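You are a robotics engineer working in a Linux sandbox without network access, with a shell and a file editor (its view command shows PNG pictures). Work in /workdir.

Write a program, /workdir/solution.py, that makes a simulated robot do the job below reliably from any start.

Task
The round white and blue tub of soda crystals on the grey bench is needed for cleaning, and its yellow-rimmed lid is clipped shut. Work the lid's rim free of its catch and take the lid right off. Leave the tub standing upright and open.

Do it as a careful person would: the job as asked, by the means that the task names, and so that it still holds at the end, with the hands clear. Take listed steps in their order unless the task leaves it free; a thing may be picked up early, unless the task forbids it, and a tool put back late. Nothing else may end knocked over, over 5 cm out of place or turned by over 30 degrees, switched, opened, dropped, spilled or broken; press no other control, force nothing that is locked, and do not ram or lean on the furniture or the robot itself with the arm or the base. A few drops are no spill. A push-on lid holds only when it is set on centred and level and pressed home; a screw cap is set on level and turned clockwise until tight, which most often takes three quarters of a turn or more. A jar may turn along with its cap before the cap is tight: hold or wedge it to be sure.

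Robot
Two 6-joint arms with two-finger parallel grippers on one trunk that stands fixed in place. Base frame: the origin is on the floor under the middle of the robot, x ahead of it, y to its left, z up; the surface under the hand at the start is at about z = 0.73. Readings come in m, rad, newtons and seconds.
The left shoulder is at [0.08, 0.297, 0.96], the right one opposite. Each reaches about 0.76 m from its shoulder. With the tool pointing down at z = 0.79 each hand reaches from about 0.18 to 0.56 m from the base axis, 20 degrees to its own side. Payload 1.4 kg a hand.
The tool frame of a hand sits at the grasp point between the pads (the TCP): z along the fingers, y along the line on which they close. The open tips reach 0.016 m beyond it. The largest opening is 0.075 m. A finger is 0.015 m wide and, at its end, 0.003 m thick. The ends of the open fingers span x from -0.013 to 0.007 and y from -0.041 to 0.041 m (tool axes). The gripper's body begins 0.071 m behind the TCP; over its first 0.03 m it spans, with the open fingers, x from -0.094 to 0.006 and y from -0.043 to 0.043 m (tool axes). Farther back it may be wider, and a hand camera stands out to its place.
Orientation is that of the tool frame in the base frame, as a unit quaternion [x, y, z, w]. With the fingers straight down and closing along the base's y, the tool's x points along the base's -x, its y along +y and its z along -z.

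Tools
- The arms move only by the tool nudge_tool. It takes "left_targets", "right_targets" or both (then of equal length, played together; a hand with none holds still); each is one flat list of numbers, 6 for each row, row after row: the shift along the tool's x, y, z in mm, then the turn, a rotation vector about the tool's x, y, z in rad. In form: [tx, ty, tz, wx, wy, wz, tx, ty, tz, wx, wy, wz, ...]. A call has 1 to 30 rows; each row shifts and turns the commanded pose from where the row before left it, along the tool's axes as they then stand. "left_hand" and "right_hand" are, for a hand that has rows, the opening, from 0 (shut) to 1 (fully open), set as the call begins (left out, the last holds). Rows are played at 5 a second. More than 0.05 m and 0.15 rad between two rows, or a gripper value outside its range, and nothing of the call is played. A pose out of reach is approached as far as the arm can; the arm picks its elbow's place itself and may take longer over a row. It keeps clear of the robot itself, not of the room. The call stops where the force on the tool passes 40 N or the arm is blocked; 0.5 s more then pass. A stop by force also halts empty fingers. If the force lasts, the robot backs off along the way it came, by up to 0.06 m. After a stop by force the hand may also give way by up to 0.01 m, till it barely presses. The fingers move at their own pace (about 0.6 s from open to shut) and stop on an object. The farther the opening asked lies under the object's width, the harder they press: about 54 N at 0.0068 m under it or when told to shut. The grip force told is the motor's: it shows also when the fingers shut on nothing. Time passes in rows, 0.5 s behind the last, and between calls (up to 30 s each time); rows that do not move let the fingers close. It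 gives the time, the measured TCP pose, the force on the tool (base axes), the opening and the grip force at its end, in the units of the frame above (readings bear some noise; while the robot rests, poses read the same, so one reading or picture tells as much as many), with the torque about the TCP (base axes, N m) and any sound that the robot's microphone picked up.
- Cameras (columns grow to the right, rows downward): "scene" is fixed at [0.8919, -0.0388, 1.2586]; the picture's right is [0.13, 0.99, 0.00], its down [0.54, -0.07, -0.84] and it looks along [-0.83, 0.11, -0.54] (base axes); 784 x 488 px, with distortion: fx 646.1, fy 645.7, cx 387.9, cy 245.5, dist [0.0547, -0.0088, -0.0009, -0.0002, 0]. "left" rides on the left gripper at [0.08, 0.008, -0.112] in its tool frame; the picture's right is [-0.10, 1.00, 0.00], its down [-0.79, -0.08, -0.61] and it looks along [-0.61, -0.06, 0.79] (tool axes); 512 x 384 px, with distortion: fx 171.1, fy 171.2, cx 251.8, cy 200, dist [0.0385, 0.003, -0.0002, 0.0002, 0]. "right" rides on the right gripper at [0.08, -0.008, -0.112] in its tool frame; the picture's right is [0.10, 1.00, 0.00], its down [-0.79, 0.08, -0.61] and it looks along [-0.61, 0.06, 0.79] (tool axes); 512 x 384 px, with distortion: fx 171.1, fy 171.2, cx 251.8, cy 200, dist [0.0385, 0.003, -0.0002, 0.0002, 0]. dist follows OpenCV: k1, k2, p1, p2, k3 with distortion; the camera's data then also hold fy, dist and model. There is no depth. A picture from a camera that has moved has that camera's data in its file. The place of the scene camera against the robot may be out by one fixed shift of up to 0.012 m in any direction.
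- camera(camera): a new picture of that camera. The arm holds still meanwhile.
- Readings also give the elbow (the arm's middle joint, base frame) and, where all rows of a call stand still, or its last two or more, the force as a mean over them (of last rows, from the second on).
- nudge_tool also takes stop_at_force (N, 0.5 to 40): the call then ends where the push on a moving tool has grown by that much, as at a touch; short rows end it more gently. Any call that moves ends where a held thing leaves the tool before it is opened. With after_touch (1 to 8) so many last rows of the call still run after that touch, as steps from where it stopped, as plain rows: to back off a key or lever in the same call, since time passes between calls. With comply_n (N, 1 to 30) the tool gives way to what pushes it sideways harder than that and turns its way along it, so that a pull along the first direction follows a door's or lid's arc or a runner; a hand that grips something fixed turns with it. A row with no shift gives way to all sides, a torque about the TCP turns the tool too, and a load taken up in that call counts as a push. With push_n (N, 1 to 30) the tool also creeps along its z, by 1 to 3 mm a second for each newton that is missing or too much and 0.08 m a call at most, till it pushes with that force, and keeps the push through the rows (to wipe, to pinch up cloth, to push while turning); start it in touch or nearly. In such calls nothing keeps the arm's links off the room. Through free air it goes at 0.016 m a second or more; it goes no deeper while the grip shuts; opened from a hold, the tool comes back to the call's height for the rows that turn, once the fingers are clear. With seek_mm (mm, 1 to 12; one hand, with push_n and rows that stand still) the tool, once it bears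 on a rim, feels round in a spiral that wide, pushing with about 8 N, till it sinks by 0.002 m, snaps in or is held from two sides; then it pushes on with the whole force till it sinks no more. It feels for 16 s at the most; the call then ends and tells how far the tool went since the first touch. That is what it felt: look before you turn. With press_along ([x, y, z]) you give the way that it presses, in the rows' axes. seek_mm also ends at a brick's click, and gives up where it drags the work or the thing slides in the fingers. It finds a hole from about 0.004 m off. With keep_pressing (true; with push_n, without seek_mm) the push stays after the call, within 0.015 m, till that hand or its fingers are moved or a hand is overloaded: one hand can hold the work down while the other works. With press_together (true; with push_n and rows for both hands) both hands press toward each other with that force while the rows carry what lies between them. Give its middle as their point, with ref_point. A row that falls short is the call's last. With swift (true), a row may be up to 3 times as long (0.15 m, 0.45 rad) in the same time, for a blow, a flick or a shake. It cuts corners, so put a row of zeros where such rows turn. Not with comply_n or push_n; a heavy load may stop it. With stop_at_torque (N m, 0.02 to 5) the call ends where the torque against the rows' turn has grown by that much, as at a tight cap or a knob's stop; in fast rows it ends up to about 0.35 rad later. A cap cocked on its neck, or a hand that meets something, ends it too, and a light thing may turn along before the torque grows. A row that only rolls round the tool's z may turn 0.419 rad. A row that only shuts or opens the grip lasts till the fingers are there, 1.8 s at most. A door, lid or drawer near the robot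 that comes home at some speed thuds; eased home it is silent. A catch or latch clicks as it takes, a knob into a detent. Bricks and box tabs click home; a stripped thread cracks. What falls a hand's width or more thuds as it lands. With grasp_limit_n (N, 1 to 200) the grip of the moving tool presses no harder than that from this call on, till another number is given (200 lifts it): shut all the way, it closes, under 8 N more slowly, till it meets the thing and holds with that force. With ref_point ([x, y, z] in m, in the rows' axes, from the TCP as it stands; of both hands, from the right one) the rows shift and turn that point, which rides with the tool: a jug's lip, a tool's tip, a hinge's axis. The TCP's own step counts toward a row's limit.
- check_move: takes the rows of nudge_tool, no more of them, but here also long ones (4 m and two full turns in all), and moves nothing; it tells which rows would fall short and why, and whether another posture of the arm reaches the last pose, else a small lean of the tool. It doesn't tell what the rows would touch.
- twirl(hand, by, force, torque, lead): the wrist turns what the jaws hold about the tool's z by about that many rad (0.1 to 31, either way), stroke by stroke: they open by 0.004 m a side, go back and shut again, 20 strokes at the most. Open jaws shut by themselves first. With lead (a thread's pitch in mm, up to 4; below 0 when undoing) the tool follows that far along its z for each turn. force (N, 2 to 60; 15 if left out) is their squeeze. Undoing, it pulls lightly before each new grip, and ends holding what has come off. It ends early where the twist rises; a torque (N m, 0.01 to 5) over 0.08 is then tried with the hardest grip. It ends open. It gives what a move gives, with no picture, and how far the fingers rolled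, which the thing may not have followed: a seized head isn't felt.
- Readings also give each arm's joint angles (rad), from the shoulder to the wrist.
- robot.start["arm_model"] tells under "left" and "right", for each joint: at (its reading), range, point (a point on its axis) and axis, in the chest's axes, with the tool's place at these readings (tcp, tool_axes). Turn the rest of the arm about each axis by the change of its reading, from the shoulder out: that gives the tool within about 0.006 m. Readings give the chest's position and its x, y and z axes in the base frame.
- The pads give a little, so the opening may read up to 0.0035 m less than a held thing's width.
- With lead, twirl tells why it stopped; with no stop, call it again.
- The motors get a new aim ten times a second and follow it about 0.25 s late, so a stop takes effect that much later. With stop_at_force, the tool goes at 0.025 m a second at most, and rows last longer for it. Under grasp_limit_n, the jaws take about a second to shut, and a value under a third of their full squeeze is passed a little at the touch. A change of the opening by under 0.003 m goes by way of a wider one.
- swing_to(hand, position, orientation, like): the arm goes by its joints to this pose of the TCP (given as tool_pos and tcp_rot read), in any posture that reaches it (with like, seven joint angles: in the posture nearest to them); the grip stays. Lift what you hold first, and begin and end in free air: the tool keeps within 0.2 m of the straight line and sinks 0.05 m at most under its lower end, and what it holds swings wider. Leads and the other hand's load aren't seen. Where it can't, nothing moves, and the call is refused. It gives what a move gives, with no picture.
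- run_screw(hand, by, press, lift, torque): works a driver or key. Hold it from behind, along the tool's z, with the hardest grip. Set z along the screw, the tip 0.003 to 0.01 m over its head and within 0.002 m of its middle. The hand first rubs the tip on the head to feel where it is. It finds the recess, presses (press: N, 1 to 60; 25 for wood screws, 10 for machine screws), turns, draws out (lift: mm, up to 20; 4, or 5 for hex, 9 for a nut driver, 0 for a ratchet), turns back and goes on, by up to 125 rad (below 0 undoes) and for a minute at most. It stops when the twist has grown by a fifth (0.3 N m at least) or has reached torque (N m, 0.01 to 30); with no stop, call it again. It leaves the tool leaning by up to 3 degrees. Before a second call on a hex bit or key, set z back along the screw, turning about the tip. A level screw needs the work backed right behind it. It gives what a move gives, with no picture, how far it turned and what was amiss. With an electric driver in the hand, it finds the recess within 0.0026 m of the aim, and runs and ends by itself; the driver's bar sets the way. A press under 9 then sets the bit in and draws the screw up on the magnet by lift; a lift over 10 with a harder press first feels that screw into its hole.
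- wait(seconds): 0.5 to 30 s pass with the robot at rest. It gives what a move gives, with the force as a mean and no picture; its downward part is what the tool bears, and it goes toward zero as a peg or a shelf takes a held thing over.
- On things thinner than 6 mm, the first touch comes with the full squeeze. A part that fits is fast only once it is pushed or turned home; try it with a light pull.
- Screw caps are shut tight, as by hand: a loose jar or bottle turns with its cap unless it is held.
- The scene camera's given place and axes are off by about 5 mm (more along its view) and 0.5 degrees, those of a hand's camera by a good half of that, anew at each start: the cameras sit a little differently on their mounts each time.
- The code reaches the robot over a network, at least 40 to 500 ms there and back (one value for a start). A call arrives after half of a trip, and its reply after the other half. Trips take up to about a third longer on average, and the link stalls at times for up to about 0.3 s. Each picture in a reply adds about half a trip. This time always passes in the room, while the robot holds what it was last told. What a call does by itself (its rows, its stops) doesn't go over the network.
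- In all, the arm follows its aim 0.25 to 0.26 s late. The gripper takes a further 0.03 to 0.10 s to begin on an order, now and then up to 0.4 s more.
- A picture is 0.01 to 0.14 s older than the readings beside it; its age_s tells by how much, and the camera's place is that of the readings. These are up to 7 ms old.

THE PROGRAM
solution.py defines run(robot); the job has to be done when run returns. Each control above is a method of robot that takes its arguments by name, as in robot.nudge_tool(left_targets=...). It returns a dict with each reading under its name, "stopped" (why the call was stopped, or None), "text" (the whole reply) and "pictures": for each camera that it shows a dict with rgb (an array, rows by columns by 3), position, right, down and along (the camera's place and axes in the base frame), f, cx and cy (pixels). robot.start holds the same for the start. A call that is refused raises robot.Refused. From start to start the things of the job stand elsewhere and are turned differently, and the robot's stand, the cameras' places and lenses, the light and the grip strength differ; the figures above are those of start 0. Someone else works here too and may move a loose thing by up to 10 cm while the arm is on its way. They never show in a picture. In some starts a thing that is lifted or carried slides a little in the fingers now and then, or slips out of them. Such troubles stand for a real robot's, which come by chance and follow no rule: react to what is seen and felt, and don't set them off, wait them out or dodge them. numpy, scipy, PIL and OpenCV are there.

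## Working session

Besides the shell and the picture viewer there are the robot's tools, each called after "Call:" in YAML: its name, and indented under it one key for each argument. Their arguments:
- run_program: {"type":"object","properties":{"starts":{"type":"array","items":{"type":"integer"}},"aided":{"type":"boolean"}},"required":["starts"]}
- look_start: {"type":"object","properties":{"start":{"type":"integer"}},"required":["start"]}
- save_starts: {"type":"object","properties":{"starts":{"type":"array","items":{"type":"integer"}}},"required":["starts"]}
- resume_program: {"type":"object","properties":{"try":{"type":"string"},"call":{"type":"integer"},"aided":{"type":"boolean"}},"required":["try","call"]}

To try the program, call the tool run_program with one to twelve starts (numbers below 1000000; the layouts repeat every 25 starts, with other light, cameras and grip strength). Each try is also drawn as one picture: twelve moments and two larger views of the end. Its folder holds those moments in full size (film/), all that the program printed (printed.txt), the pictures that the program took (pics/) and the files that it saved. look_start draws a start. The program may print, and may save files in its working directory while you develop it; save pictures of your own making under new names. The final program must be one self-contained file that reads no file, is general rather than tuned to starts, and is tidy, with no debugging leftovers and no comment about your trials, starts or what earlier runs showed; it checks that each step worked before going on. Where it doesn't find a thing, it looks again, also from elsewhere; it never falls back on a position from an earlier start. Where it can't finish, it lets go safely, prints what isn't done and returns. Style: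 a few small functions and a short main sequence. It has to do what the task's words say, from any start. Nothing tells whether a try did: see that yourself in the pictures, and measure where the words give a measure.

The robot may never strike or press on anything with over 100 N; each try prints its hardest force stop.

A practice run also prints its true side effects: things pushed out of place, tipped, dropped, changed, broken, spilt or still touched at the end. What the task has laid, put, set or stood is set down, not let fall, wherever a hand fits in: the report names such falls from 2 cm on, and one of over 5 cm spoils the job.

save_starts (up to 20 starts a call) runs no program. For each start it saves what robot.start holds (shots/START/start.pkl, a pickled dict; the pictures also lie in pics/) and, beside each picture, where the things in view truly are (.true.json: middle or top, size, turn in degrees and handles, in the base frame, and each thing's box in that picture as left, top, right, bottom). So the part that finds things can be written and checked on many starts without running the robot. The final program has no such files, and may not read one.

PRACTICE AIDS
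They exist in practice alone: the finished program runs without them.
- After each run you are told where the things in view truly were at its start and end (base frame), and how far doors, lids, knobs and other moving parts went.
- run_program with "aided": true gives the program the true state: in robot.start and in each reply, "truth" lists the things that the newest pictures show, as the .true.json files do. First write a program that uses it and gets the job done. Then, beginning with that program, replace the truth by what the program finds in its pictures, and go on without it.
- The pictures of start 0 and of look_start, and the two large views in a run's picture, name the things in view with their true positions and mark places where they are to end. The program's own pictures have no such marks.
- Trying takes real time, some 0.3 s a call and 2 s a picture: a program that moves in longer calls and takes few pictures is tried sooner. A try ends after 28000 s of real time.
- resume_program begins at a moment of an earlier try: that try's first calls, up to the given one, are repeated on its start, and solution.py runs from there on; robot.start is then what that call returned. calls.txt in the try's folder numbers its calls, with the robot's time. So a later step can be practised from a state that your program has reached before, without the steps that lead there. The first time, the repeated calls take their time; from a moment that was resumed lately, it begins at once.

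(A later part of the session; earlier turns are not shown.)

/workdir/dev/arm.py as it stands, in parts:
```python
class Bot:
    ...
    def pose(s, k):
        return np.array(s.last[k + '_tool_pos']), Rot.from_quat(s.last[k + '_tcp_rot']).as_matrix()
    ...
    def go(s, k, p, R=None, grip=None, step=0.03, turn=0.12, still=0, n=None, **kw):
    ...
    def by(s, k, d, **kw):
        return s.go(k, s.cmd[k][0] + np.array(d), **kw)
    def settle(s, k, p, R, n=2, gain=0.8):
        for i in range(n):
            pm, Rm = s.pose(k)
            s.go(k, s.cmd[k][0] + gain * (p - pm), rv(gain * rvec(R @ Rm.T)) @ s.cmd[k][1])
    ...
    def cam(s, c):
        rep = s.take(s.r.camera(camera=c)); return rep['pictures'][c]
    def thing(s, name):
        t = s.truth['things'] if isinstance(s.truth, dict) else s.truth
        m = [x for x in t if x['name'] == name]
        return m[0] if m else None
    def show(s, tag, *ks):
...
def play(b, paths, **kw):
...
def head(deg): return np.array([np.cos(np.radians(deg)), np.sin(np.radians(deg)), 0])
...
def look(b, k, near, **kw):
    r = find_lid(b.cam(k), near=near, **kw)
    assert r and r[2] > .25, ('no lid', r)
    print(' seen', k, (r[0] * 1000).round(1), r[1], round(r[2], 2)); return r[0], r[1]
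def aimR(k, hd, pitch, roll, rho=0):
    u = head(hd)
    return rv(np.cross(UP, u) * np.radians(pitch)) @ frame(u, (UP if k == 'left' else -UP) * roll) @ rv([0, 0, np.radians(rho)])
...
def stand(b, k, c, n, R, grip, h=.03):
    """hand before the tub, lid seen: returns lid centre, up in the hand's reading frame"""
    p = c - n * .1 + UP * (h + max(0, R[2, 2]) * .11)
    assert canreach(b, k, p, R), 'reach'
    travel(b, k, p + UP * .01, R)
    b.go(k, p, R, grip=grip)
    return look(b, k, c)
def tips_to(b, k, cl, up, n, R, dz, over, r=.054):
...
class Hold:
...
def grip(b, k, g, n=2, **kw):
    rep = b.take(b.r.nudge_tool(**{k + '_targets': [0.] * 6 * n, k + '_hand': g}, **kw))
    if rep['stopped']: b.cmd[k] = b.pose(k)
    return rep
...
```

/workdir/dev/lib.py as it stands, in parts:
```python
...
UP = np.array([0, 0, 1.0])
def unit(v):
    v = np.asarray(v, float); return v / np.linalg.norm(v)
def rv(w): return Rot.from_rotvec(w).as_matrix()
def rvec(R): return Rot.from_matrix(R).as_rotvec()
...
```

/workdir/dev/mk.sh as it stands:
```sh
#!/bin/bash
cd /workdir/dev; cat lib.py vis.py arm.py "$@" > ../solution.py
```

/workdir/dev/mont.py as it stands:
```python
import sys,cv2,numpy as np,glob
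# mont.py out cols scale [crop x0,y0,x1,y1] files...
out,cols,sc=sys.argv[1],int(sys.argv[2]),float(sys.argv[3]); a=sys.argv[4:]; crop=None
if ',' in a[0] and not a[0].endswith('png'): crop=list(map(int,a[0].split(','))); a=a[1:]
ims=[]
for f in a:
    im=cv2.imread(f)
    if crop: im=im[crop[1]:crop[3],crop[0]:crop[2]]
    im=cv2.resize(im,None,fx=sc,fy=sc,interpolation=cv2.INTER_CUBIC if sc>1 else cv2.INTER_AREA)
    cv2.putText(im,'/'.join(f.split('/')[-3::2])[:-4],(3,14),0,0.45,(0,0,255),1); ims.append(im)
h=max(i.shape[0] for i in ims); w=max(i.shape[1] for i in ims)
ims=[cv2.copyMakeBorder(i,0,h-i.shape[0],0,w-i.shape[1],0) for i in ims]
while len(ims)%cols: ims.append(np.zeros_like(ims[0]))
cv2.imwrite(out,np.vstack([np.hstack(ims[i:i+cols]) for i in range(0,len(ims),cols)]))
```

View /workdir/dev/v.png

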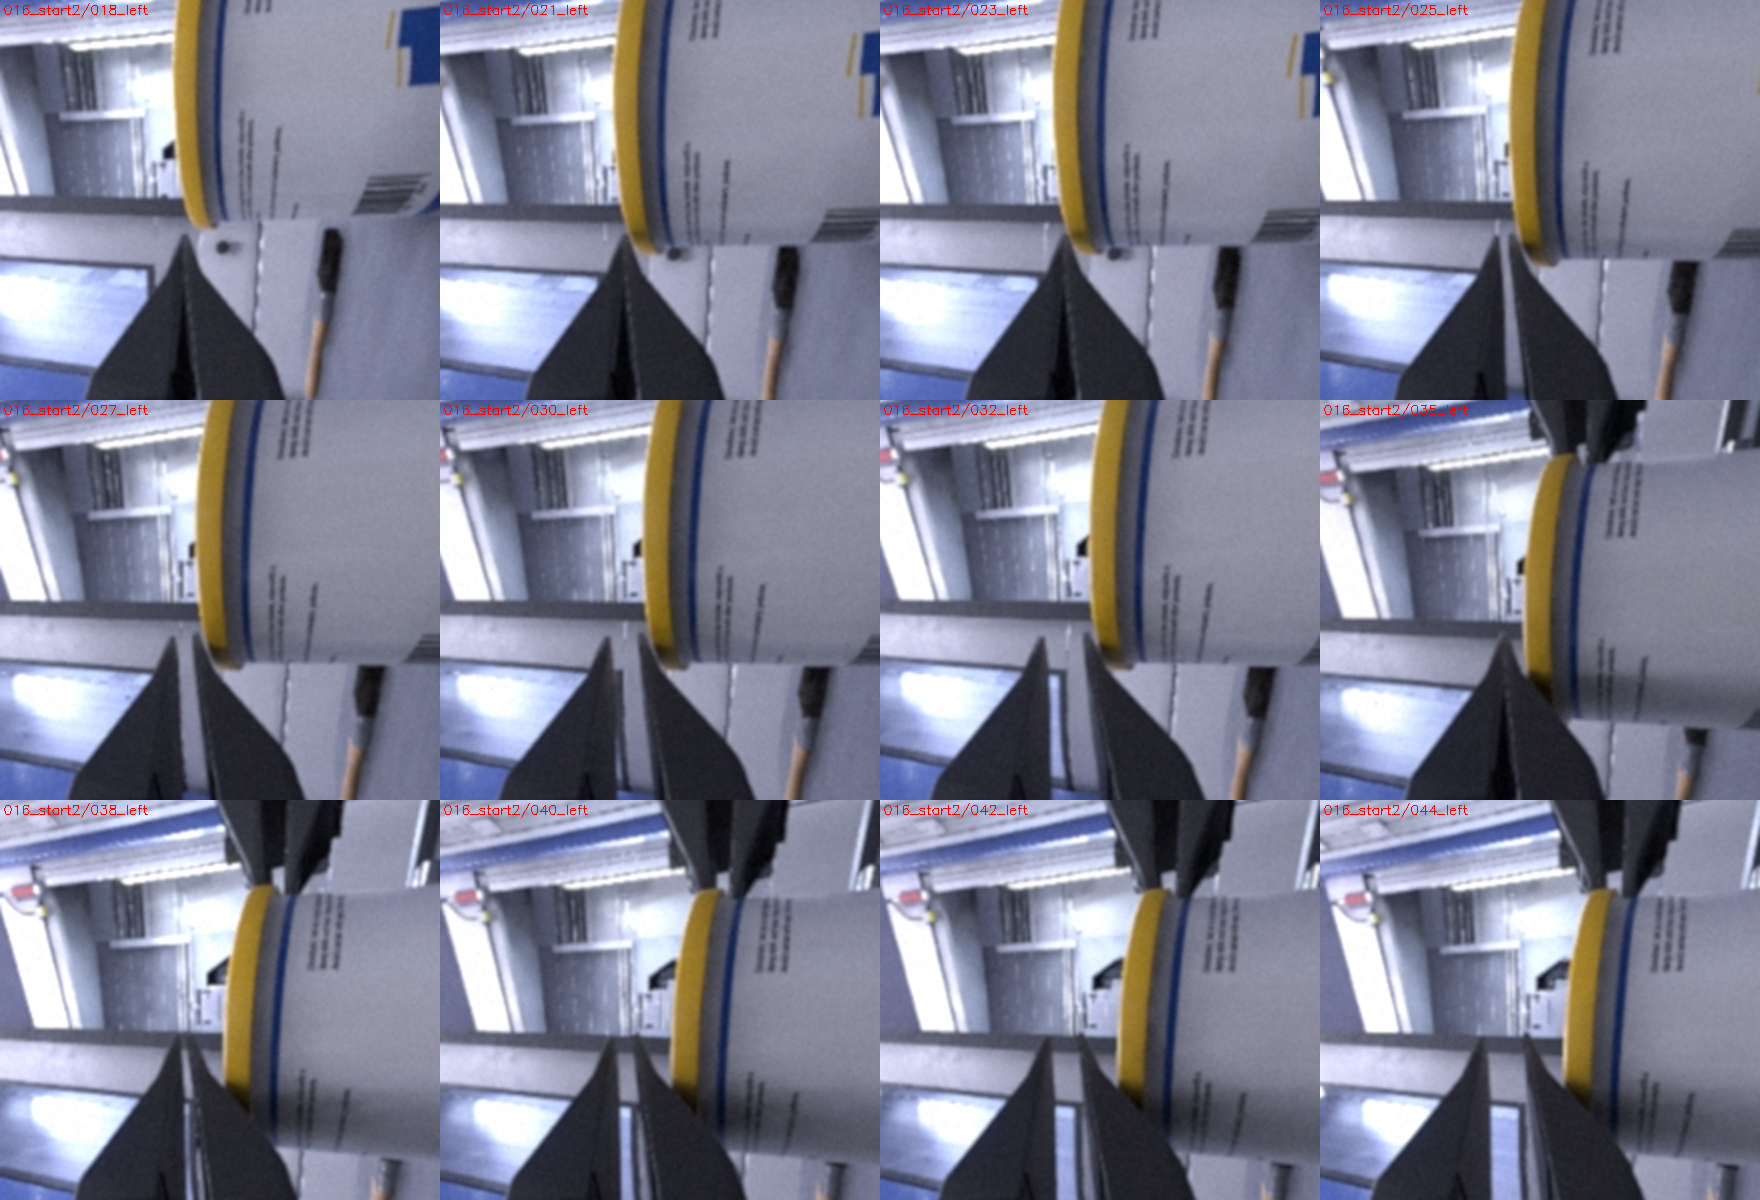

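```bash
cd /workdir/dev; cat >> arm.py <<'E'
def point_to(b, k, cl, up, n, R, tip, dz, over, r=.054):
    T = rv(np.cross(UP, up)); R = T @ R; n = T @ n
    def aim(): return cl - n * r + up * dz - R @ tip
    b.go(k, aim() - n * .025 + up * .01, R); b.settle(k, aim() - n * .018, R, n=1)
    cl, up = look(b, k, cl, up0=up, lean=.02)
    b.settle(k, aim() - n * .008, R, n=1)
    print(' tip error', ((b.pose(k)[0] - aim() + n * .008) * 1000).round(1), rvec(b.pose(k)[1] @ R.T))
    b.by(k, aim() + n * over - b.pose(k)[0], step=.005)
    print(' tip error', ((b.pose(k)[0] - aim()) * 1000).round(1), rvec(b.pose(k)[1] @ R.T))
    return cl, up, n
def corner_up(k, hd, pitch, roll, rho):
    R = aimR(k, hd, pitch, roll, rho)
    return R if R[2, 0] > 0 else aimR(k, hd, pitch, roll, -rho)
E
cat > e10.py <<'E'
def run(robot):
    b = Bot(robot)
    c = np.array(b.thing('lid')['centre'])
    A, B = 'left', 'right'
    nA, nB = head(-85), head(92)
    RA, RB = corner_up(A, -55, 0, -1, 22), aimR(B, 68, 5, -1)
    cB, uB = stand(b, B, c, nB, RB, .5)
    cA, uA = stand(b, A, c, nA, RA, 0, h=.05)
    cB, uB, _ = tips_to(b, B, cB, uB, nB, RB, 0, .002)
    grip(b, B, 0, 4); b.cam(B); b.show('pinch', B)
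    cA, uA = look(b, A, cA)
    point_to(b, A, cA, uA, nA, RA, np.array([.007, .003 * np.sign(RA[2, 1]), .016]), -.009, .003); b.cam(A); b.show('wall', A, B)
    hA, hB = Hold(b, A), Hold(b, B)
    d = unit(nA - nB)
    for N in (12, 18, 24):
        s = np.linspace(N - 6, N, 5)
        play(b, {A: [hA(d * x) for x in s], B: [hB(-d * x) for x in s]}); b.cam(A); b.show(f'N{N}', A, B)
        if b.last['stopped']: break
        for w in (4, 8, 12, 16):
            grip(b, A, w / 75); b.cam(A); b.show(f'open{w}', A)
        grip(b, A, 0); b.show('shut', A)
        if b.last['stopped']: break
    b.cam('scene')
E
./mk.sh e10.py
```

```text
(no output)
```

Call:
run_program:
  starts: [2]
  aided: true

```text
start 2: the program ran to its end; ended at 40 s after 44 calls; force stops 0; side effects: soda tub is still touched; soda tub/cap is still touched; picture: runs/017_start2/film.png
truly, at the start (base frame, m): soda crystals tub middle [0.667, -0.081, 0.784], turned 65.0 degrees; light switch middle [0.335, -0.412, 0.782], turned to 60.0 degrees (shut 0.0, open 60.0); main switch middle [0.385, -0.467, 0.795], turned to 90.0 degrees (shut 0.0, open 90.0); vice switch middle [0.285, -0.462, 0.782], turned to 0.0 degrees (shut 0.0, open 60.0); aluminium blank middle [0.557, -0.419, 0.771], turned -135.0 degrees; lid middle [0.667, -0.081, 0.836], turned 65.0 degrees; aluminium blank middle [0.617, -0.359, 0.771], turned -135.0 degrees; program switch middle [0.232, -0.515, 0.782], turned to 0.0 degrees (shut 0.0, open 60.0); blank rack middle [0.605, -0.407, 0.741], turned -135.0 degrees; aluminium blank middle [0.652, -0.394, 0.771], turned -135.0 degrees; table button middle [0.182, -0.567, 0.775], slid to -0.0 (shut 0.0, open 0.004)
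truly, at the end (base frame, m): soda crystals tub middle [0.675, -0.079, 0.784], turned 63.0 degrees; lid middle [0.675, -0.079, 0.838], turned 61.0 degrees; milled heart middle [0.774, -0.239, 0.743], turned -138.0 degrees; parts tray middle [0.774, -0.237, 0.739], turned -134.0 degrees; milled heart middle [0.82, -0.192, 0.743], turned -131.0 degrees; aluminium blank middle [0.617, -0.359, 0.771], turned -135.0 degrees; aluminium blank middle [0.652, -0.394, 0.771], turned -135.0 degrees; blank rack middle [0.605, -0.407, 0.741], turned -135.0 degrees; chip brush middle [0.951, -0.032, 0.738], turned -131.0 degrees; main switch middle [0.385, -0.467, 0.795], turned to 90.0 degrees (shut 0.0, open 90.0)
truly, parts that move: light switch turns from 0 (shut) to 60 (open) degrees: 60 at the start, 60 to 60 on the way, 60 at the end; main switch turns from 0 (shut) to 90 (open) degrees: 90 at the start, 90 to 90 on the way, 90 at the end; vice switch turns from 0 (shut) to 60 (open) degrees: 0 at the start, 0 to 0 on the way, 0 at the end; program switch turns from 0 (shut) to 60 (open) degrees: 0 at the start, 0 to 0 on the way, 0 at the end; table button slides from 0 (shut) to 4 (open) mm: -0 at the start, -0 to -0 on the way, -0 at the end
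-0.081, 0.784] yaw 64.0 tilt 0   lid [0.668, -0.08, 0.839] yaw 64.0 tilt 2
[open16] t=27.2 stop=None
   l p=[ 0.6297 -0.02    0.8497] dq=[ 0.08  0.   -0.01  0.04 -0.06 -0.02] F=[-1.5, 11.5, 1.2] w=0.015 G=0.0
   tub [0.668, -0.081, 0.784] yaw 64.0 tilt 0   lid [0.668, -0.08, 0.84] yaw 64.0 tilt 3
[shut] t=28.6 stop=None
   l p=[ 0.6298 -0.0209  0.8436] dq=[ 0.08  0.   -0.01  0.01 -0.06 -0.02] F=[-0.8, 10.7, 1.1] w=0.0 G=44.7
   tub [0.67, -0.08, 0.784] yaw 64.0 tilt 0   lid [0.669, -0.08, 0.839] yaw 64.0 tilt 3
[N18] t=30.2 stop=None
   l p=[ 0.6287 -0.0241  0.8445] dq=[ 0.11 -0.01 -0.    0.01 -0.09 -0.02] F=[7.6, 14.5, -2.7] w=0.0 G=44.7
   r p=[ 0.6687 -0.1435  0.8346] dq=[ 0.13  0.02 -0.01  0.01 -0.06  0.01] F=[-12.7, -16.6, 6.0] w=0.0085 G=59.4
   tub [0.67, -0.08, 0.784] yaw 64.0 tilt 0   lid [0.67, -0.08, 0.839] yaw 63.0 tilt 2
[open4] t=31.6 stop=None
   l p=[ 0.6298 -0.0234  0.8459] dq=[ 0.12 -0.01  0.    0.01 -0.08 -0.02] F=[3.9, 15.4, -0.3] w=0.0037 G=0.1
   tub [0.67, -0.08, 0.784] yaw 63.0 tilt 0   lid [0.67, -0.079, 0.839] yaw 63.0 tilt 2
[open8] t=33.0 stop=None
   l p=[ 0.6297 -0.023   0.8471] dq=[ 0.12 -0.01  0.    0.02 -0.08 -0.02] F=[-1.9, 16.5, 1.2] w=0.0071 G=0.1
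   tub [0.67, -0.08, 0.784] yaw 63.0 tilt 0   lid [0.67, -0.079, 0.838] yaw 63.0 tilt 2
[open12] t=34.4 stop=None
   l p=[ 0.6305 -0.0225  0.849 ] dq=[ 0.12 -0.    0.    0.02 -0.08 -0.02] F=[3.3, 15.6, -0.8] w=0.0116 G=0.0
   tub [0.67, -0.08, 0.784] yaw 63.0 tilt 0   lid [0.67, -0.079, 0.838] yaw 63.0 tilt 2
[open16] t=35.9 stop=None
   l p=[ 0.6305 -0.0221  0.85  ] dq=[ 0.12 -0.    0.    0.03 -0.09 -0.02] F=[1.1, 15.2, 0.4] w=0.015 G=0.1
   tub [0.67, -0.08, 0.784] yaw 63.0 tilt 0   lid [0.67, -0.079, 0.84] yaw 63.0 tilt 3
[shut] t=37.2 stop=None
   l p=[ 0.6289 -0.0232  0.8431] dq=[ 0.12 -0.   -0.01  0.01 -0.09 -0.02] F=[-0.3, 16.4, 0.7] w=0.0 G=44.8
   tub [0.671, -0.079, 0.784] yaw 63.0 tilt 0   lid [0.671, -0.078, 0.839] yaw 63.0 tilt 3
[N24] t=39.4 stop=stopped in row 5 (left hand): the arm was blocked (hand on something outside); the commanded pose is now the measured one
   l p=[ 0.636  -0.0153  0.8423] dq=[ 0. -0. -0.  0. -0. -0.] F=[-3.1, 3.3, 1.7] w=0.0 G=44.9
   r p=[ 0.6747 -0.1483  0.8347] dq=[ 0. -0.  0. -0.  0. -0.] F=[5.0, -1.4, -1.2] w=0.0085 G=59.8
   tub [0.675, -0.079, 0.784] yaw 63.0 tilt 0   lid [0.675, -0.079, 0.838] yaw 61.0 tilt 1 stopped in row 5 (left hand): the arm was blocked (hand on something outside); the commanded pose is now the measured one
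```

```bash
cd /workdir/dev; head -32 ../runs/017_start2/printed.txt | cut -c1-220; python3 mont.py v.png 4 2 160,60,380,260 $(ls ../runs/017_start2/pics/*left.png | tail -n +4 | head -12)
```

```text
 travel low 0.876
 seen right [668.7 -84.8 832.3] [ 0.0696 -0.0046  0.9976] 0.61
 travel low 0.896
 seen left [646.  -81.7 861. ] [-0.0876  0.0255  0.9958] 0.61
 seen right [669.9 -83.5 832.4] [ 0.0775 -0.0056  0.997 ] 0.85
 tip error [ 1.   2.3 -0. ]
[pinch] t=15.5 stop=None
   r p=[ 0.6708 -0.1515  0.8341] dq=[ 0.    0.01  0.02 -0.01  0.01  0.01] F=[-1.7, -1.0, 1.3] w=0.0082 G=58.9
   tub [0.667, -0.081, 0.784] yaw 65.0 tilt 0   lid [0.667, -0.081, 0.836] yaw 65.0 tilt 0
 seen left [645.9 -80.8 861.4] [-0.0851  0.0286  0.996 ] 0.58
 seen left [639.6 -83.4 861.6] [-0.0823  0.0293  0.9962] 0.84
 tip error [ 0.2  2.9 -0.7] [-0.0023 -0.0006 -0.0039]
 tip error [-0.4 -1.   2.4] [-0.0088 -0.0131 -0.0033]
[wall] t=20.2 stop=None
   l p=[ 0.631  -0.0149  0.8468] dq=[ 0.01  0.01 -0.    0.02  0.01 -0.  ] F=[-8.4, 2.9, 4.4] w=0.0 G=45.6
   r p=[ 0.6709 -0.1517  0.834 ] dq=[ 0.    0.    0.02 -0.01  0.01  0.01] F=[-1.7, -0.2, 1.7] w=0.0082 G=59.4
   tub [0.667, -0.081, 0.784] yaw 65.0 tilt 0   lid [0.667, -0.081, 0.836] yaw 65.0 tilt 0
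[N12] t=22.0 stop=None
   l p=[ 0.6281 -0.0212  0.848 ] dq=[ 0.08  0.   -0.01  0.03 -0.05 -0.02] F=[-0.2, 11.2, 0.5] w=0.0 G=44.4
   r p=[ 0.6688 -0.1474  0.8343] dq=[ 0.09  0.01 -0.    0.02 -0.03  0.01] F=[3.1, -12.0, 0.7] w=0.0085 G=58.9
   tub [0.667, -0.081, 0.784] yaw 65.0 tilt 0   lid [0.667, -0.081, 0.836] yaw 65.0 tilt 0
[open4] t=23.4 stop=None
   l p=[ 0.6288 -0.021   0.8466] dq=[ 0.08  0.   -0.01  0.02 -0.05 -0.02] F=[-6.2, 12.6, 3.1] w=0.0037 G=0.1
   tub [0.668, -0.081, 0.784] yaw 64.0 tilt 0   lid [0.668, -0.081, 0.839] yaw 64.0 tilt 2 heard: pop
[open8] t=24.6 stop=None
   l p=[ 0.6292 -0.0204  0.8479] dq=[ 0.08  0.   -0.01  0.03 -0.05 -0.02] F=[-2.6, 11.2, 1.7] w=0.0075 G=0.1
   tub [0.668, -0.081, 0.784] yaw 64.0 tilt 0   lid [0.668, -0.08, 0.839] yaw 64.0 tilt 2
[open12] t=26.0 stop=None
   l p=[ 0.6295 -0.0201  0.8493] dq=[ 0.08  0.   -0.01  0.03 -0.06 -0.02] F=[-1.6, 11.2, 2.3] w=0.0119 G=0.0
   tub [0.668, -0.081, 0.784] yaw 64.0 tilt 0   lid [0.668, -0.08, 0.839] yaw 64.0 tilt 2
[open16] t=27.2 stop=None
   l p=[ 0.6297 -0.02    0.8497] dq=[ 0.08  0.   -0.01  0.04 -0.06 -0.02] F=[-1.5, 11.5, 1.2] w=0.015 G=0.0
```

View /workdir/dev/v.png

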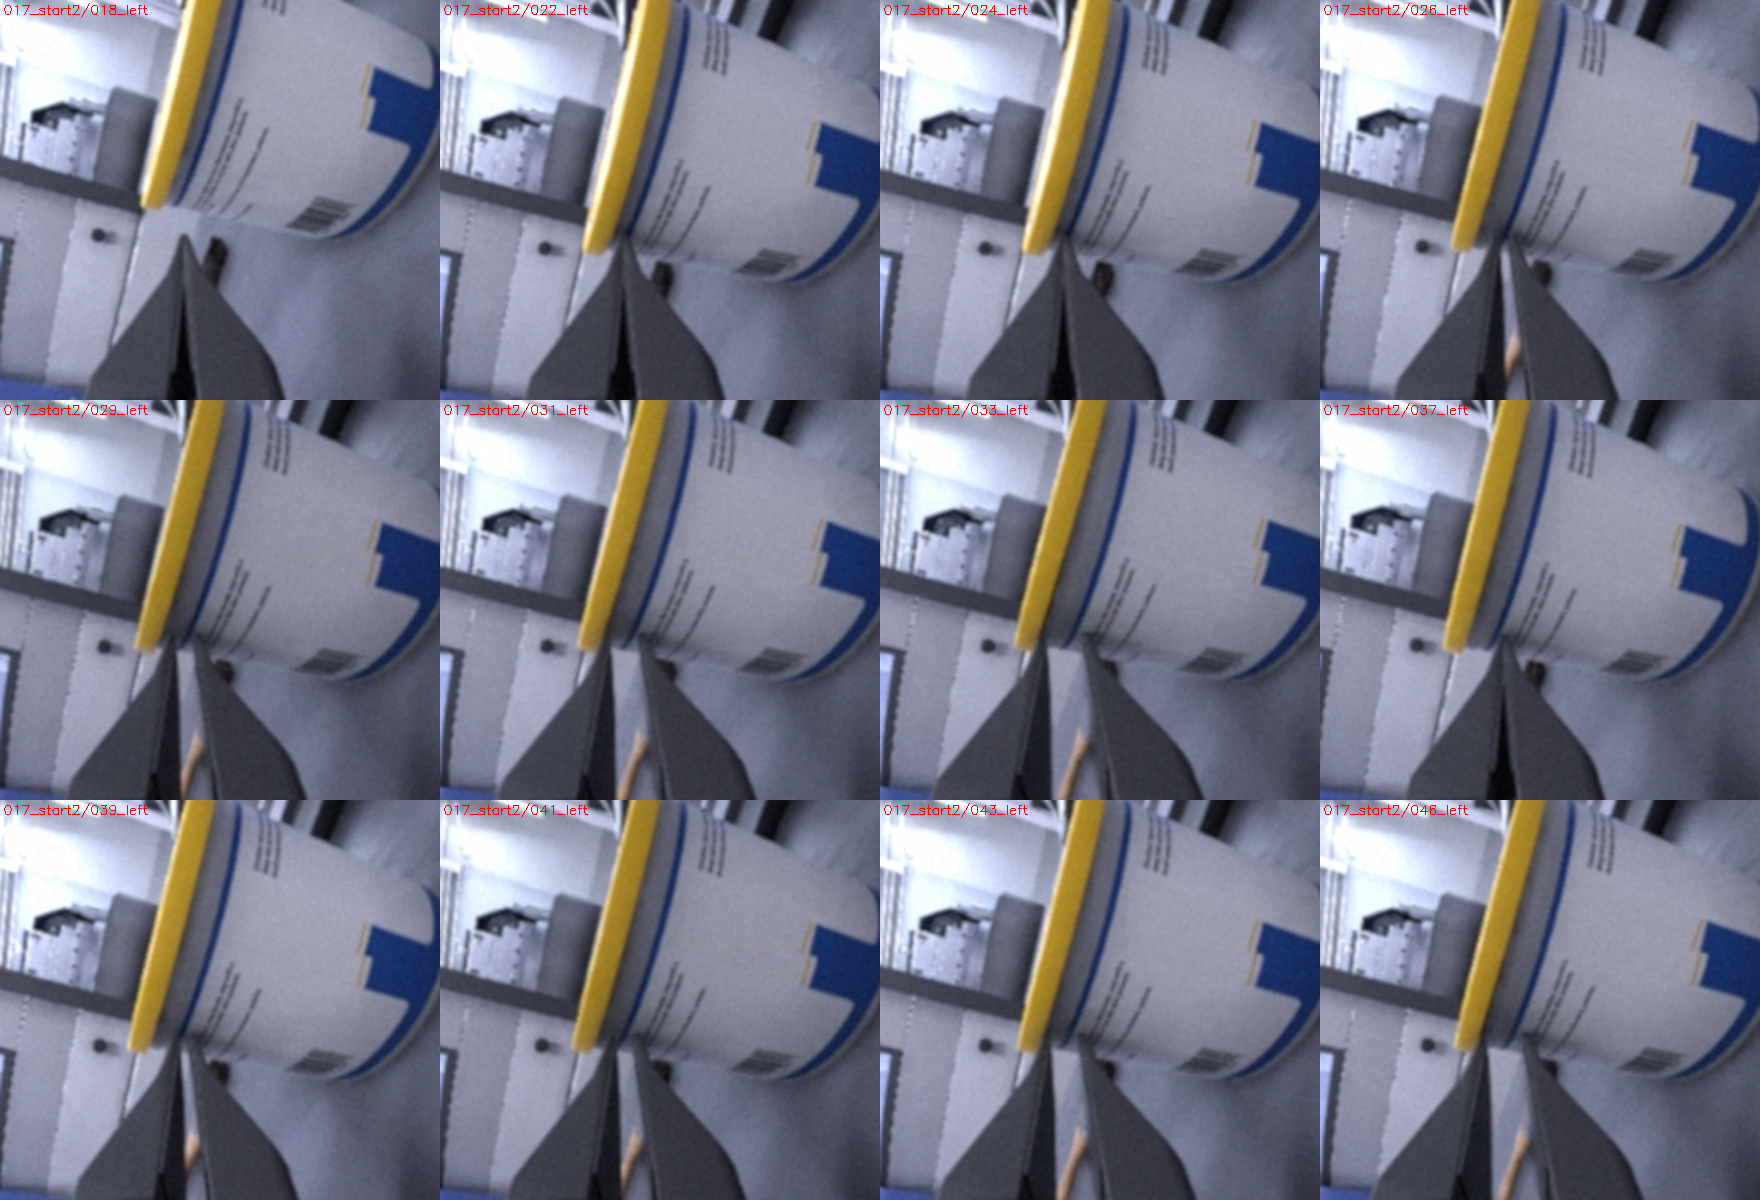

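```bash
cd /workdir/dev; cat > e11.py <<'E'
def run(robot):
    b = Bot(robot)
    c = np.array(b.thing('lid')['centre'])
    A, B = 'left', 'right'
    nA, nB = head(-85), head(92)
    RA, RB = corner_up(A, -55, 0, -1, 22), aimR(B, 68, 5, -1)
    tip = np.array([.007, .003 * np.sign(RA[2, 1]), .016])
    cA, uA = stand(b, A, c, nA, RA, 0, h=.05)
    for i in range(2):
        cA, uA, _ = point_to(b, A, cA, uA, nA, RA, tip, -.009, .003); b.cam(A); b.show('wall', A)
        b.by(A, nA * .004, grip=.16, n=3); b.cam(A); b.show('solo', A)
        if 'pop' in b.last['text']: return
        b.by(A, -nA * .02, grip=0)
        cA, uA = look(b, A, cA, up0=uA, lean=.02)
    c = np.array(b.thing('lid')['centre'])
    cB, uB = stand(b, B, c, nB, RB, .5)
    cB, uB, _ = tips_to(b, B, cB, uB, nB, RB, 0, .002)
    grip(b, B, 0, 4); b.cam(B); b.show('pinch', B)
    d = unit(nA - nB)
    for N in (2, 4, 6, 8, 10, 12):
        cA, uA = look(b, A, cA, up0=uA, lean=.02)
        cA, uA, _ = point_to(b, A, cA, uA, nA, RA, tip, -.009, .003)
        hA, hB = Hold(b, A), Hold(b, B)
        s = np.linspace(0, N, 6)[1:]
        play(b, {A: [hA(d * x) for x in s], B: [hB(-d * x) for x in s]}); b.cam(A); b.show(f'N{N}', A, B)
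        grip(b, A, .16); b.cam(A); b.show(f'open', A)
        if 'pop' in b.last['text']: break
        play(b, {A: [hA(d * (N - x)) for x in s], B: [hB(-d * (N - x)) for x in s]})
        b.by(A, -nA * .02, grip=0)
    b.cam('scene')
E
./mk.sh e11.py
```

```text
(no output)
```

Call:
run_program:
  starts: [2]
  aided: true

```text
start 2: the program ran to its end; ended at 49 s after 55 calls; force stops 0; side effects: soda tub is still touched; soda tub/cap is still touched; picture: runs/018_start2/film.png
truly, at the start (base frame, m): soda crystals tub middle [0.667, -0.081, 0.784], turned 65.0 degrees; light switch middle [0.335, -0.412, 0.782], turned to 60.0 degrees (shut 0.0, open 60.0); main switch middle [0.385, -0.467, 0.795], turned to 90.0 degrees (shut 0.0, open 90.0); vice switch middle [0.285, -0.462, 0.782], turned to 0.0 degrees (shut 0.0, open 60.0); aluminium blank middle [0.557, -0.419, 0.771], turned -135.0 degrees; lid middle [0.667, -0.081, 0.836], turned 65.0 degrees; aluminium blank middle [0.617, -0.359, 0.771], turned -135.0 degrees; program switch middle [0.232, -0.515, 0.782], turned to 0.0 degrees (shut 0.0, open 60.0); blank rack middle [0.605, -0.407, 0.741], turned -135.0 degrees; aluminium blank middle [0.652, -0.394, 0.771], turned -135.0 degrees; table button middle [0.182, -0.567, 0.775], slid to -0.0 (shut 0.0, open 0.004)
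truly, at the end (base frame, m): soda crystals tub middle [0.685, -0.078, 0.784], turned 66.0 degrees; lid middle [0.684, -0.077, 0.838], turned 63.0 degrees; milled heart middle [0.774, -0.239, 0.743], turned -138.0 degrees; parts tray middle [0.774, -0.237, 0.739], turned -134.0 degrees; milled heart middle [0.82, -0.192, 0.743], turned -131.0 degrees; aluminium blank middle [0.617, -0.359, 0.771], turned -135.0 degrees; aluminium blank middle [0.652, -0.394, 0.771], turned -135.0 degrees; blank rack middle [0.605, -0.407, 0.741], turned -135.0 degrees; chip brush middle [0.951, -0.032, 0.738], turned -131.0 degrees; main switch middle [0.385, -0.467, 0.795], turned to 90.0 degrees (shut 0.0, open 90.0)
truly, parts that move: light switch turns from 0 (shut) to 60 (open) degrees: 60 at the start, 60 to 60 on the way, 60 at the end; main switch turns from 0 (shut) to 90 (open) degrees: 90 at the start, 90 to 90 on the way, 90 at the end; vice switch turns from 0 (shut) to 60 (open) degrees: 0 at the start, 0 to 0 on the way, 0 at the end; program switch turns from 0 (shut) to 60 (open) degrees: 0 at the start, 0 to 0 on the way, 0 at the end; table button slides from 0 (shut) to 4 (open) mm: -0 at the start, -0 to -0 on the way, -0 at the end
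] [-0.0099 -0.0103 -0.0025]
[wall] t=17.3 stop=None
   l p=[ 0.6371 -0.018   0.8445] dq=[ 0.01  0.01 -0.    0.01  0.01 -0.01] F=[-4.2, 2.5, 5.1] w=0.0 G=45.8
   tub [0.669, -0.085, 0.784] yaw 63.0 tilt 0   lid [0.669, -0.085, 0.836] yaw 63.0 tilt 0
[solo] t=18.6 stop=None
   l p=[ 0.6388 -0.0187  0.8427] dq=[ 0.01  0.02 -0.01  0.01  0.   -0.01] F=[-12.0, 3.8, 7.9] w=0.0119 G=0.0
   tub [0.67, -0.086, 0.784] yaw 62.0 tilt 0   lid [0.67, -0.086, 0.836] yaw 62.0 tilt 0
 seen left [646.1 -85.8 863.7] [-0.0837  0.0278  0.9961] 0.88
 travel low 0.876
 seen right [671.9 -91.1 832.3] [ 0.0732 -0.0024  0.9973] 0.59
 seen right [680.1 -85.1 835.9] [ 0.0637 -0.007   0.9979] 0.88
 tip error [ 0.7 -0.   3.6]
[pinch] t=31.0 stop=None
   r p=[ 0.6795 -0.1547  0.8343] dq=[ 0.    0.04 -0.11  0.04 -0.    0.02] F=[1.3, -0.4, 0.4] w=0.0085 G=59.2
   tub [0.671, -0.084, 0.784] yaw 63.0 tilt 0   lid [0.671, -0.084, 0.836] yaw 63.0 tilt 0
 seen left [643.6 -83.  865.2] [-0.1083  0.0494  0.9929] 0.95
 seen left [633.8 -68.4 865.2] [-0.1059  0.0416  0.9935] 0.77
 tip error [ 1.9 -0.4 -3.8] [0.0004 0.0053 0.0009]
 tip error [-2.  -3.4 -0.7] [-0.0014  0.0027 -0.0059]
[N2] t=37.4 stop=None
   l p=[ 0.6201 -0.01    0.8469] dq=[ 0.   -0.02  0.    0.   -0.01  0.  ] F=[-4.8, 2.2, 1.2] w=0.0 G=45.7
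   r p=[ 0.6799 -0.1499  0.8384] dq=[ 0.01  0.03 -0.08  0.03 -0.01  0.02] F=[-6.1, -2.8, 2.2] w=0.0085 G=59.3
   tub [0.673, -0.08, 0.785] yaw 63.0 tilt 1   lid [0.673, -0.079, 0.837] yaw 63.0 tilt 1
[open] t=38.8 stop=None
   l p=[ 0.6203 -0.01    0.8473] dq=[ 0.   -0.02  0.    0.   -0.   -0.  ] F=[0.6, -0.5, -2.1] w=0.0119 G=0.1
   tub [0.676, -0.078, 0.785] yaw 64.0 tilt 1   lid [0.677, -0.077, 0.837] yaw 64.0 tilt 2
 seen left [654.3 -76.5 866. ] [-0.0744  0.0438  0.9963] 0.9
 seen left [656.7 -76.5 863.6] [-0.0619  0.0492  0.9969] 0.86
 tip error [-0.   5.1  1.3] [0.0021 0.007  0.003 ]
 tip error [ 0.1 -2.7  0.5] [0.0011 0.0049 0.0016]
[N4] t=47.6 stop=None
   l p=[ 0.6482 -0.0128  0.8458] dq=[ 0.03  0.01 -0.    0.01 -0.01 -0.01] F=[-6.6, 5.4, 4.0] w=0.0 G=45.4
   r p=[ 0.6686 -0.1458  0.8043] dq=[ 0.02 -0.05 -0.02 -0.04 -0.01  0.02] F=[-3.5, -4.2, -2.9] w=0.0085 G=59.1
   tub [0.683, -0.078, 0.785] yaw 64.0 tilt 1   lid [0.683, -0.077, 0.837] yaw 64.0 tilt 1
[open] t=48.8 stop=None
   l p=[ 0.6483 -0.0132  0.846 ] dq=[ 0.03  0.01 -0.    0.01 -0.02 -0.01] F=[-6.3, 5.6, 4.1] w=0.0119 G=0.1
   tub [0.685, -0.078, 0.784] yaw 66.0 tilt 0   lid [0.684, -0.077, 0.838] yaw 63.0 tilt 1 heard: pop
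```

```bash
cd /workdir/dev; cat ../runs/018_start2/printed.txt | cut -c1-260 | head -24; python3 - <<'E'
import pickle,numpy as np
np.set_printoptions(precision=3,suppress=True,linewidth=200)
for tag,cmd,r in pickle.load(open('../runs/018_start2/log.pkl','rb')):
    print(tag,np.array(r['right_joint angles']),r['right_tool_pos'],cmd['right'][0], r['right_tcp_rot'])
print(r.keys()); print(r['text'])
E
python3 mont.py v.png 5 1.6 160,60,380,260 $(ls ../runs/018_start2/pics/*left.png | tail -n +3 | head -20)
```

```text
 travel low 0.896
 seen left [645.8 -82.1 860.8] [-0.0889  0.026   0.9957] 0.61
 seen left [640.7 -84.9 862.4] [-0.1004  0.0269  0.9946] 0.89
 tip error [-0.9  3.  -5.4] [-0.      0.0077 -0.0024]
 tip error [ 0.7 -0.1 -0.1] [ 0.0002  0.0124 -0.0012]
[wall] t=9.8 stop=None
   l p=[ 0.6334 -0.0155  0.8453] dq=[ 0.01  0.   -0.02  0.01  0.01 -0.  ] F=[-4.0, 1.9, 0.9] w=0.0 G=44.9
   tub [0.667, -0.082, 0.784] yaw 65.0 tilt 0   lid [0.667, -0.082, 0.836] yaw 65.0 tilt 0
[solo] t=11.2 stop=None
   l p=[ 0.6363 -0.0173  0.8446] dq=[ 0.01  0.   -0.02 -0.01  0.   -0.01] F=[-6.4, 3.5, 2.9] w=0.0119 G=0.0
   tub [0.668, -0.084, 0.784] yaw 63.0 tilt 0   lid [0.668, -0.084, 0.836] yaw 63.0 tilt 0
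 seen left [644.6 -84.  865. ] [-0.1     0.0282  0.9946] 0.9
 seen left [642.8 -86.7 861.7] [-0.0805  0.0273  0.9964] 0.9
 tip error [0.1 3.5 8.2] [-0.0074 -0.0142 -0.0041]
 tip error [ 2.4 -0.8  0. ] [-0.0099 -0.0103 -0.0025]
[wall] t=17.3 stop=None
   l p=[ 0.6371 -0.018   0.8445] dq=[ 0.01  0.01 -0.    0.01  0.01 -0.01] F=[-4.2, 2.5, 5.1] w=0.0 G=45.8
   tub [0.669, -0.085, 0.784] yaw 63.0 tilt 0   lid [0.669, -0.085, 0.836] yaw 63.0 tilt 0
[solo] t=18.6 stop=None
   l p=[ 0.6388 -0.0187  0.8427] dq=[ 0.01  0.02 -0.01  0.01  0.   -0.01] F=[-12.0, 3.8, 7.9] w=0.0119 G=0.0
   tub [0.67, -0.086, 0.784] yaw 62.0 tilt 0   lid [0.67, -0.086, 0.836] yaw 62.0 tilt 0
 seen left [646.1 -85.8 863.7] [-0.0837  0.0278  0.9961] 0.88
 travel low 0.876
 seen right [671.9 -91.1 832.3] [ 0.0732 -0.0024  0.9973] 0.59
wall [0.304 0.271 0.    1.644 1.229 1.566 0.304] [0.3411, -0.1973, 0.9482] [ 0.341 -0.197  0.948] [0.0, 1.0, 0.003, -0.002]
solo [0.304 0.271 0.    1.644 1.229 1.566 0.304] [0.3411, -0.1973, 0.9482] [ 0.341 -0.197  0.948] [0.0, 1.0, 0.003, -0.002]
wall [0.304 0.271 0.    1.644 1.229 1.566 0.304] [0.3411, -0.1973, 0.9482] [ 0.341 -0.197  0.948] [0.0, 1.0, 0.003, -0.002]
solo [0.304 0.271 0.    1.644 1.229 1.566 0.304] [0.3411, -0.1973, 0.9482] [ 0.341 -0.197  0.948] [0.0, 1.0, 0.003, -0.002]
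pinch [-0.04   1.672  0.     0.37  -0.136  0.367  1.314] [0.6795, -0.1547, 0.8343] [ 0.682 -0.151  0.845] [0.165, 0.729, 0.655, 0.109]
N2 [-0.033  1.686  0.     0.325 -0.112  0.367  1.309] [0.6799, -0.1499, 0.8384] [ 0.678 -0.141  0.845] [0.158, 0.73, 0.656, 0.111]
open [-0.03   1.679  0.     0.302 -0.105  0.351  1.304] [0.6797, -0.1479, 0.8511] [ 0.678 -0.141  0.845] [0.142, 0.729, 0.66, 0.116]
N4 [-0.028  1.747  0.     0.305 -0.058  0.36   1.309] [0.6686, -0.1458, 0.8043] [ 0.675 -0.132  0.845] [0.186, 0.733, 0.65, 0.07]
open [-0.028  1.728  0.     0.253 -0.11   0.365  1.337] [0.6801, -0.147, 0.8383] [ 0.675 -0.132  0.845] [0.157, 0.727, 0.659, 0.11]
dict_keys(['stopped', 'text', 'clock', 'left_tool_pos', 'left_tcp_rot', 'left_force', 'left_mean force', 'left_moment', 'left_grip_width', 'left_grasp_force', 'left_joint angles', 'left_elbow', 'right_tool_pos', 'right_tcp_rot', 'right_force', 'right_mean force', 'right_moment', 'right_grip_width', 'right_grasp_force', 'right_joint angles', 'right_elbow', "left joints allow a turn about the tool's z of", 'chest position', 'chest axes', 'heard', 'truth'])
clock: 48.8
left_tool_pos: [0.6483, -0.0132, 0.846]
left_tcp_rot: [0.313, -0.602, 0.728, -0.094]
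left_force: [-6.3, 5.6, 4.1]
left_mean force: [-6.11, 5.54, 3.44]
left_moment: [0.0, -0.06, 0.01]
left_grip_width: 0.0119
left_grasp_force: 0.1
left_joint angles: [0.284, 1.524, 0.0, 0.988, -1.042, 0.895, 1.984]
left_elbow: [0.3319, 0.22, 0.9728]
right_tool_pos: [0.6801, -0.147, 0.8383]
right_tcp_rot: [0.157, 0.727, 0.659, 0.11]
right_force: [1.4, -2.6, -2.4]
right_mean force: [0.91, -1.91, -2.83]
right_moment: [0.14, 0.03, -0.01]
right_grip_width: 0.0085
right_grasp_force: 58.6
right_joint angles: [-0.028, 1.728, 0.0, 0.253, -0.11, 0.365, 1.337]
right_elbow: [0.3411, -0.3081, 0.919]
left joints allow a turn about the tool's z of: [4.014, 0.0]
chest position: [-0.0, 0.0, 0.9601]
chest axes: [[1.0, 0.0, 0.0], [0.0, 1.0, 0.0], [0.0, 0.0, 1.0]]
heard: pop
```

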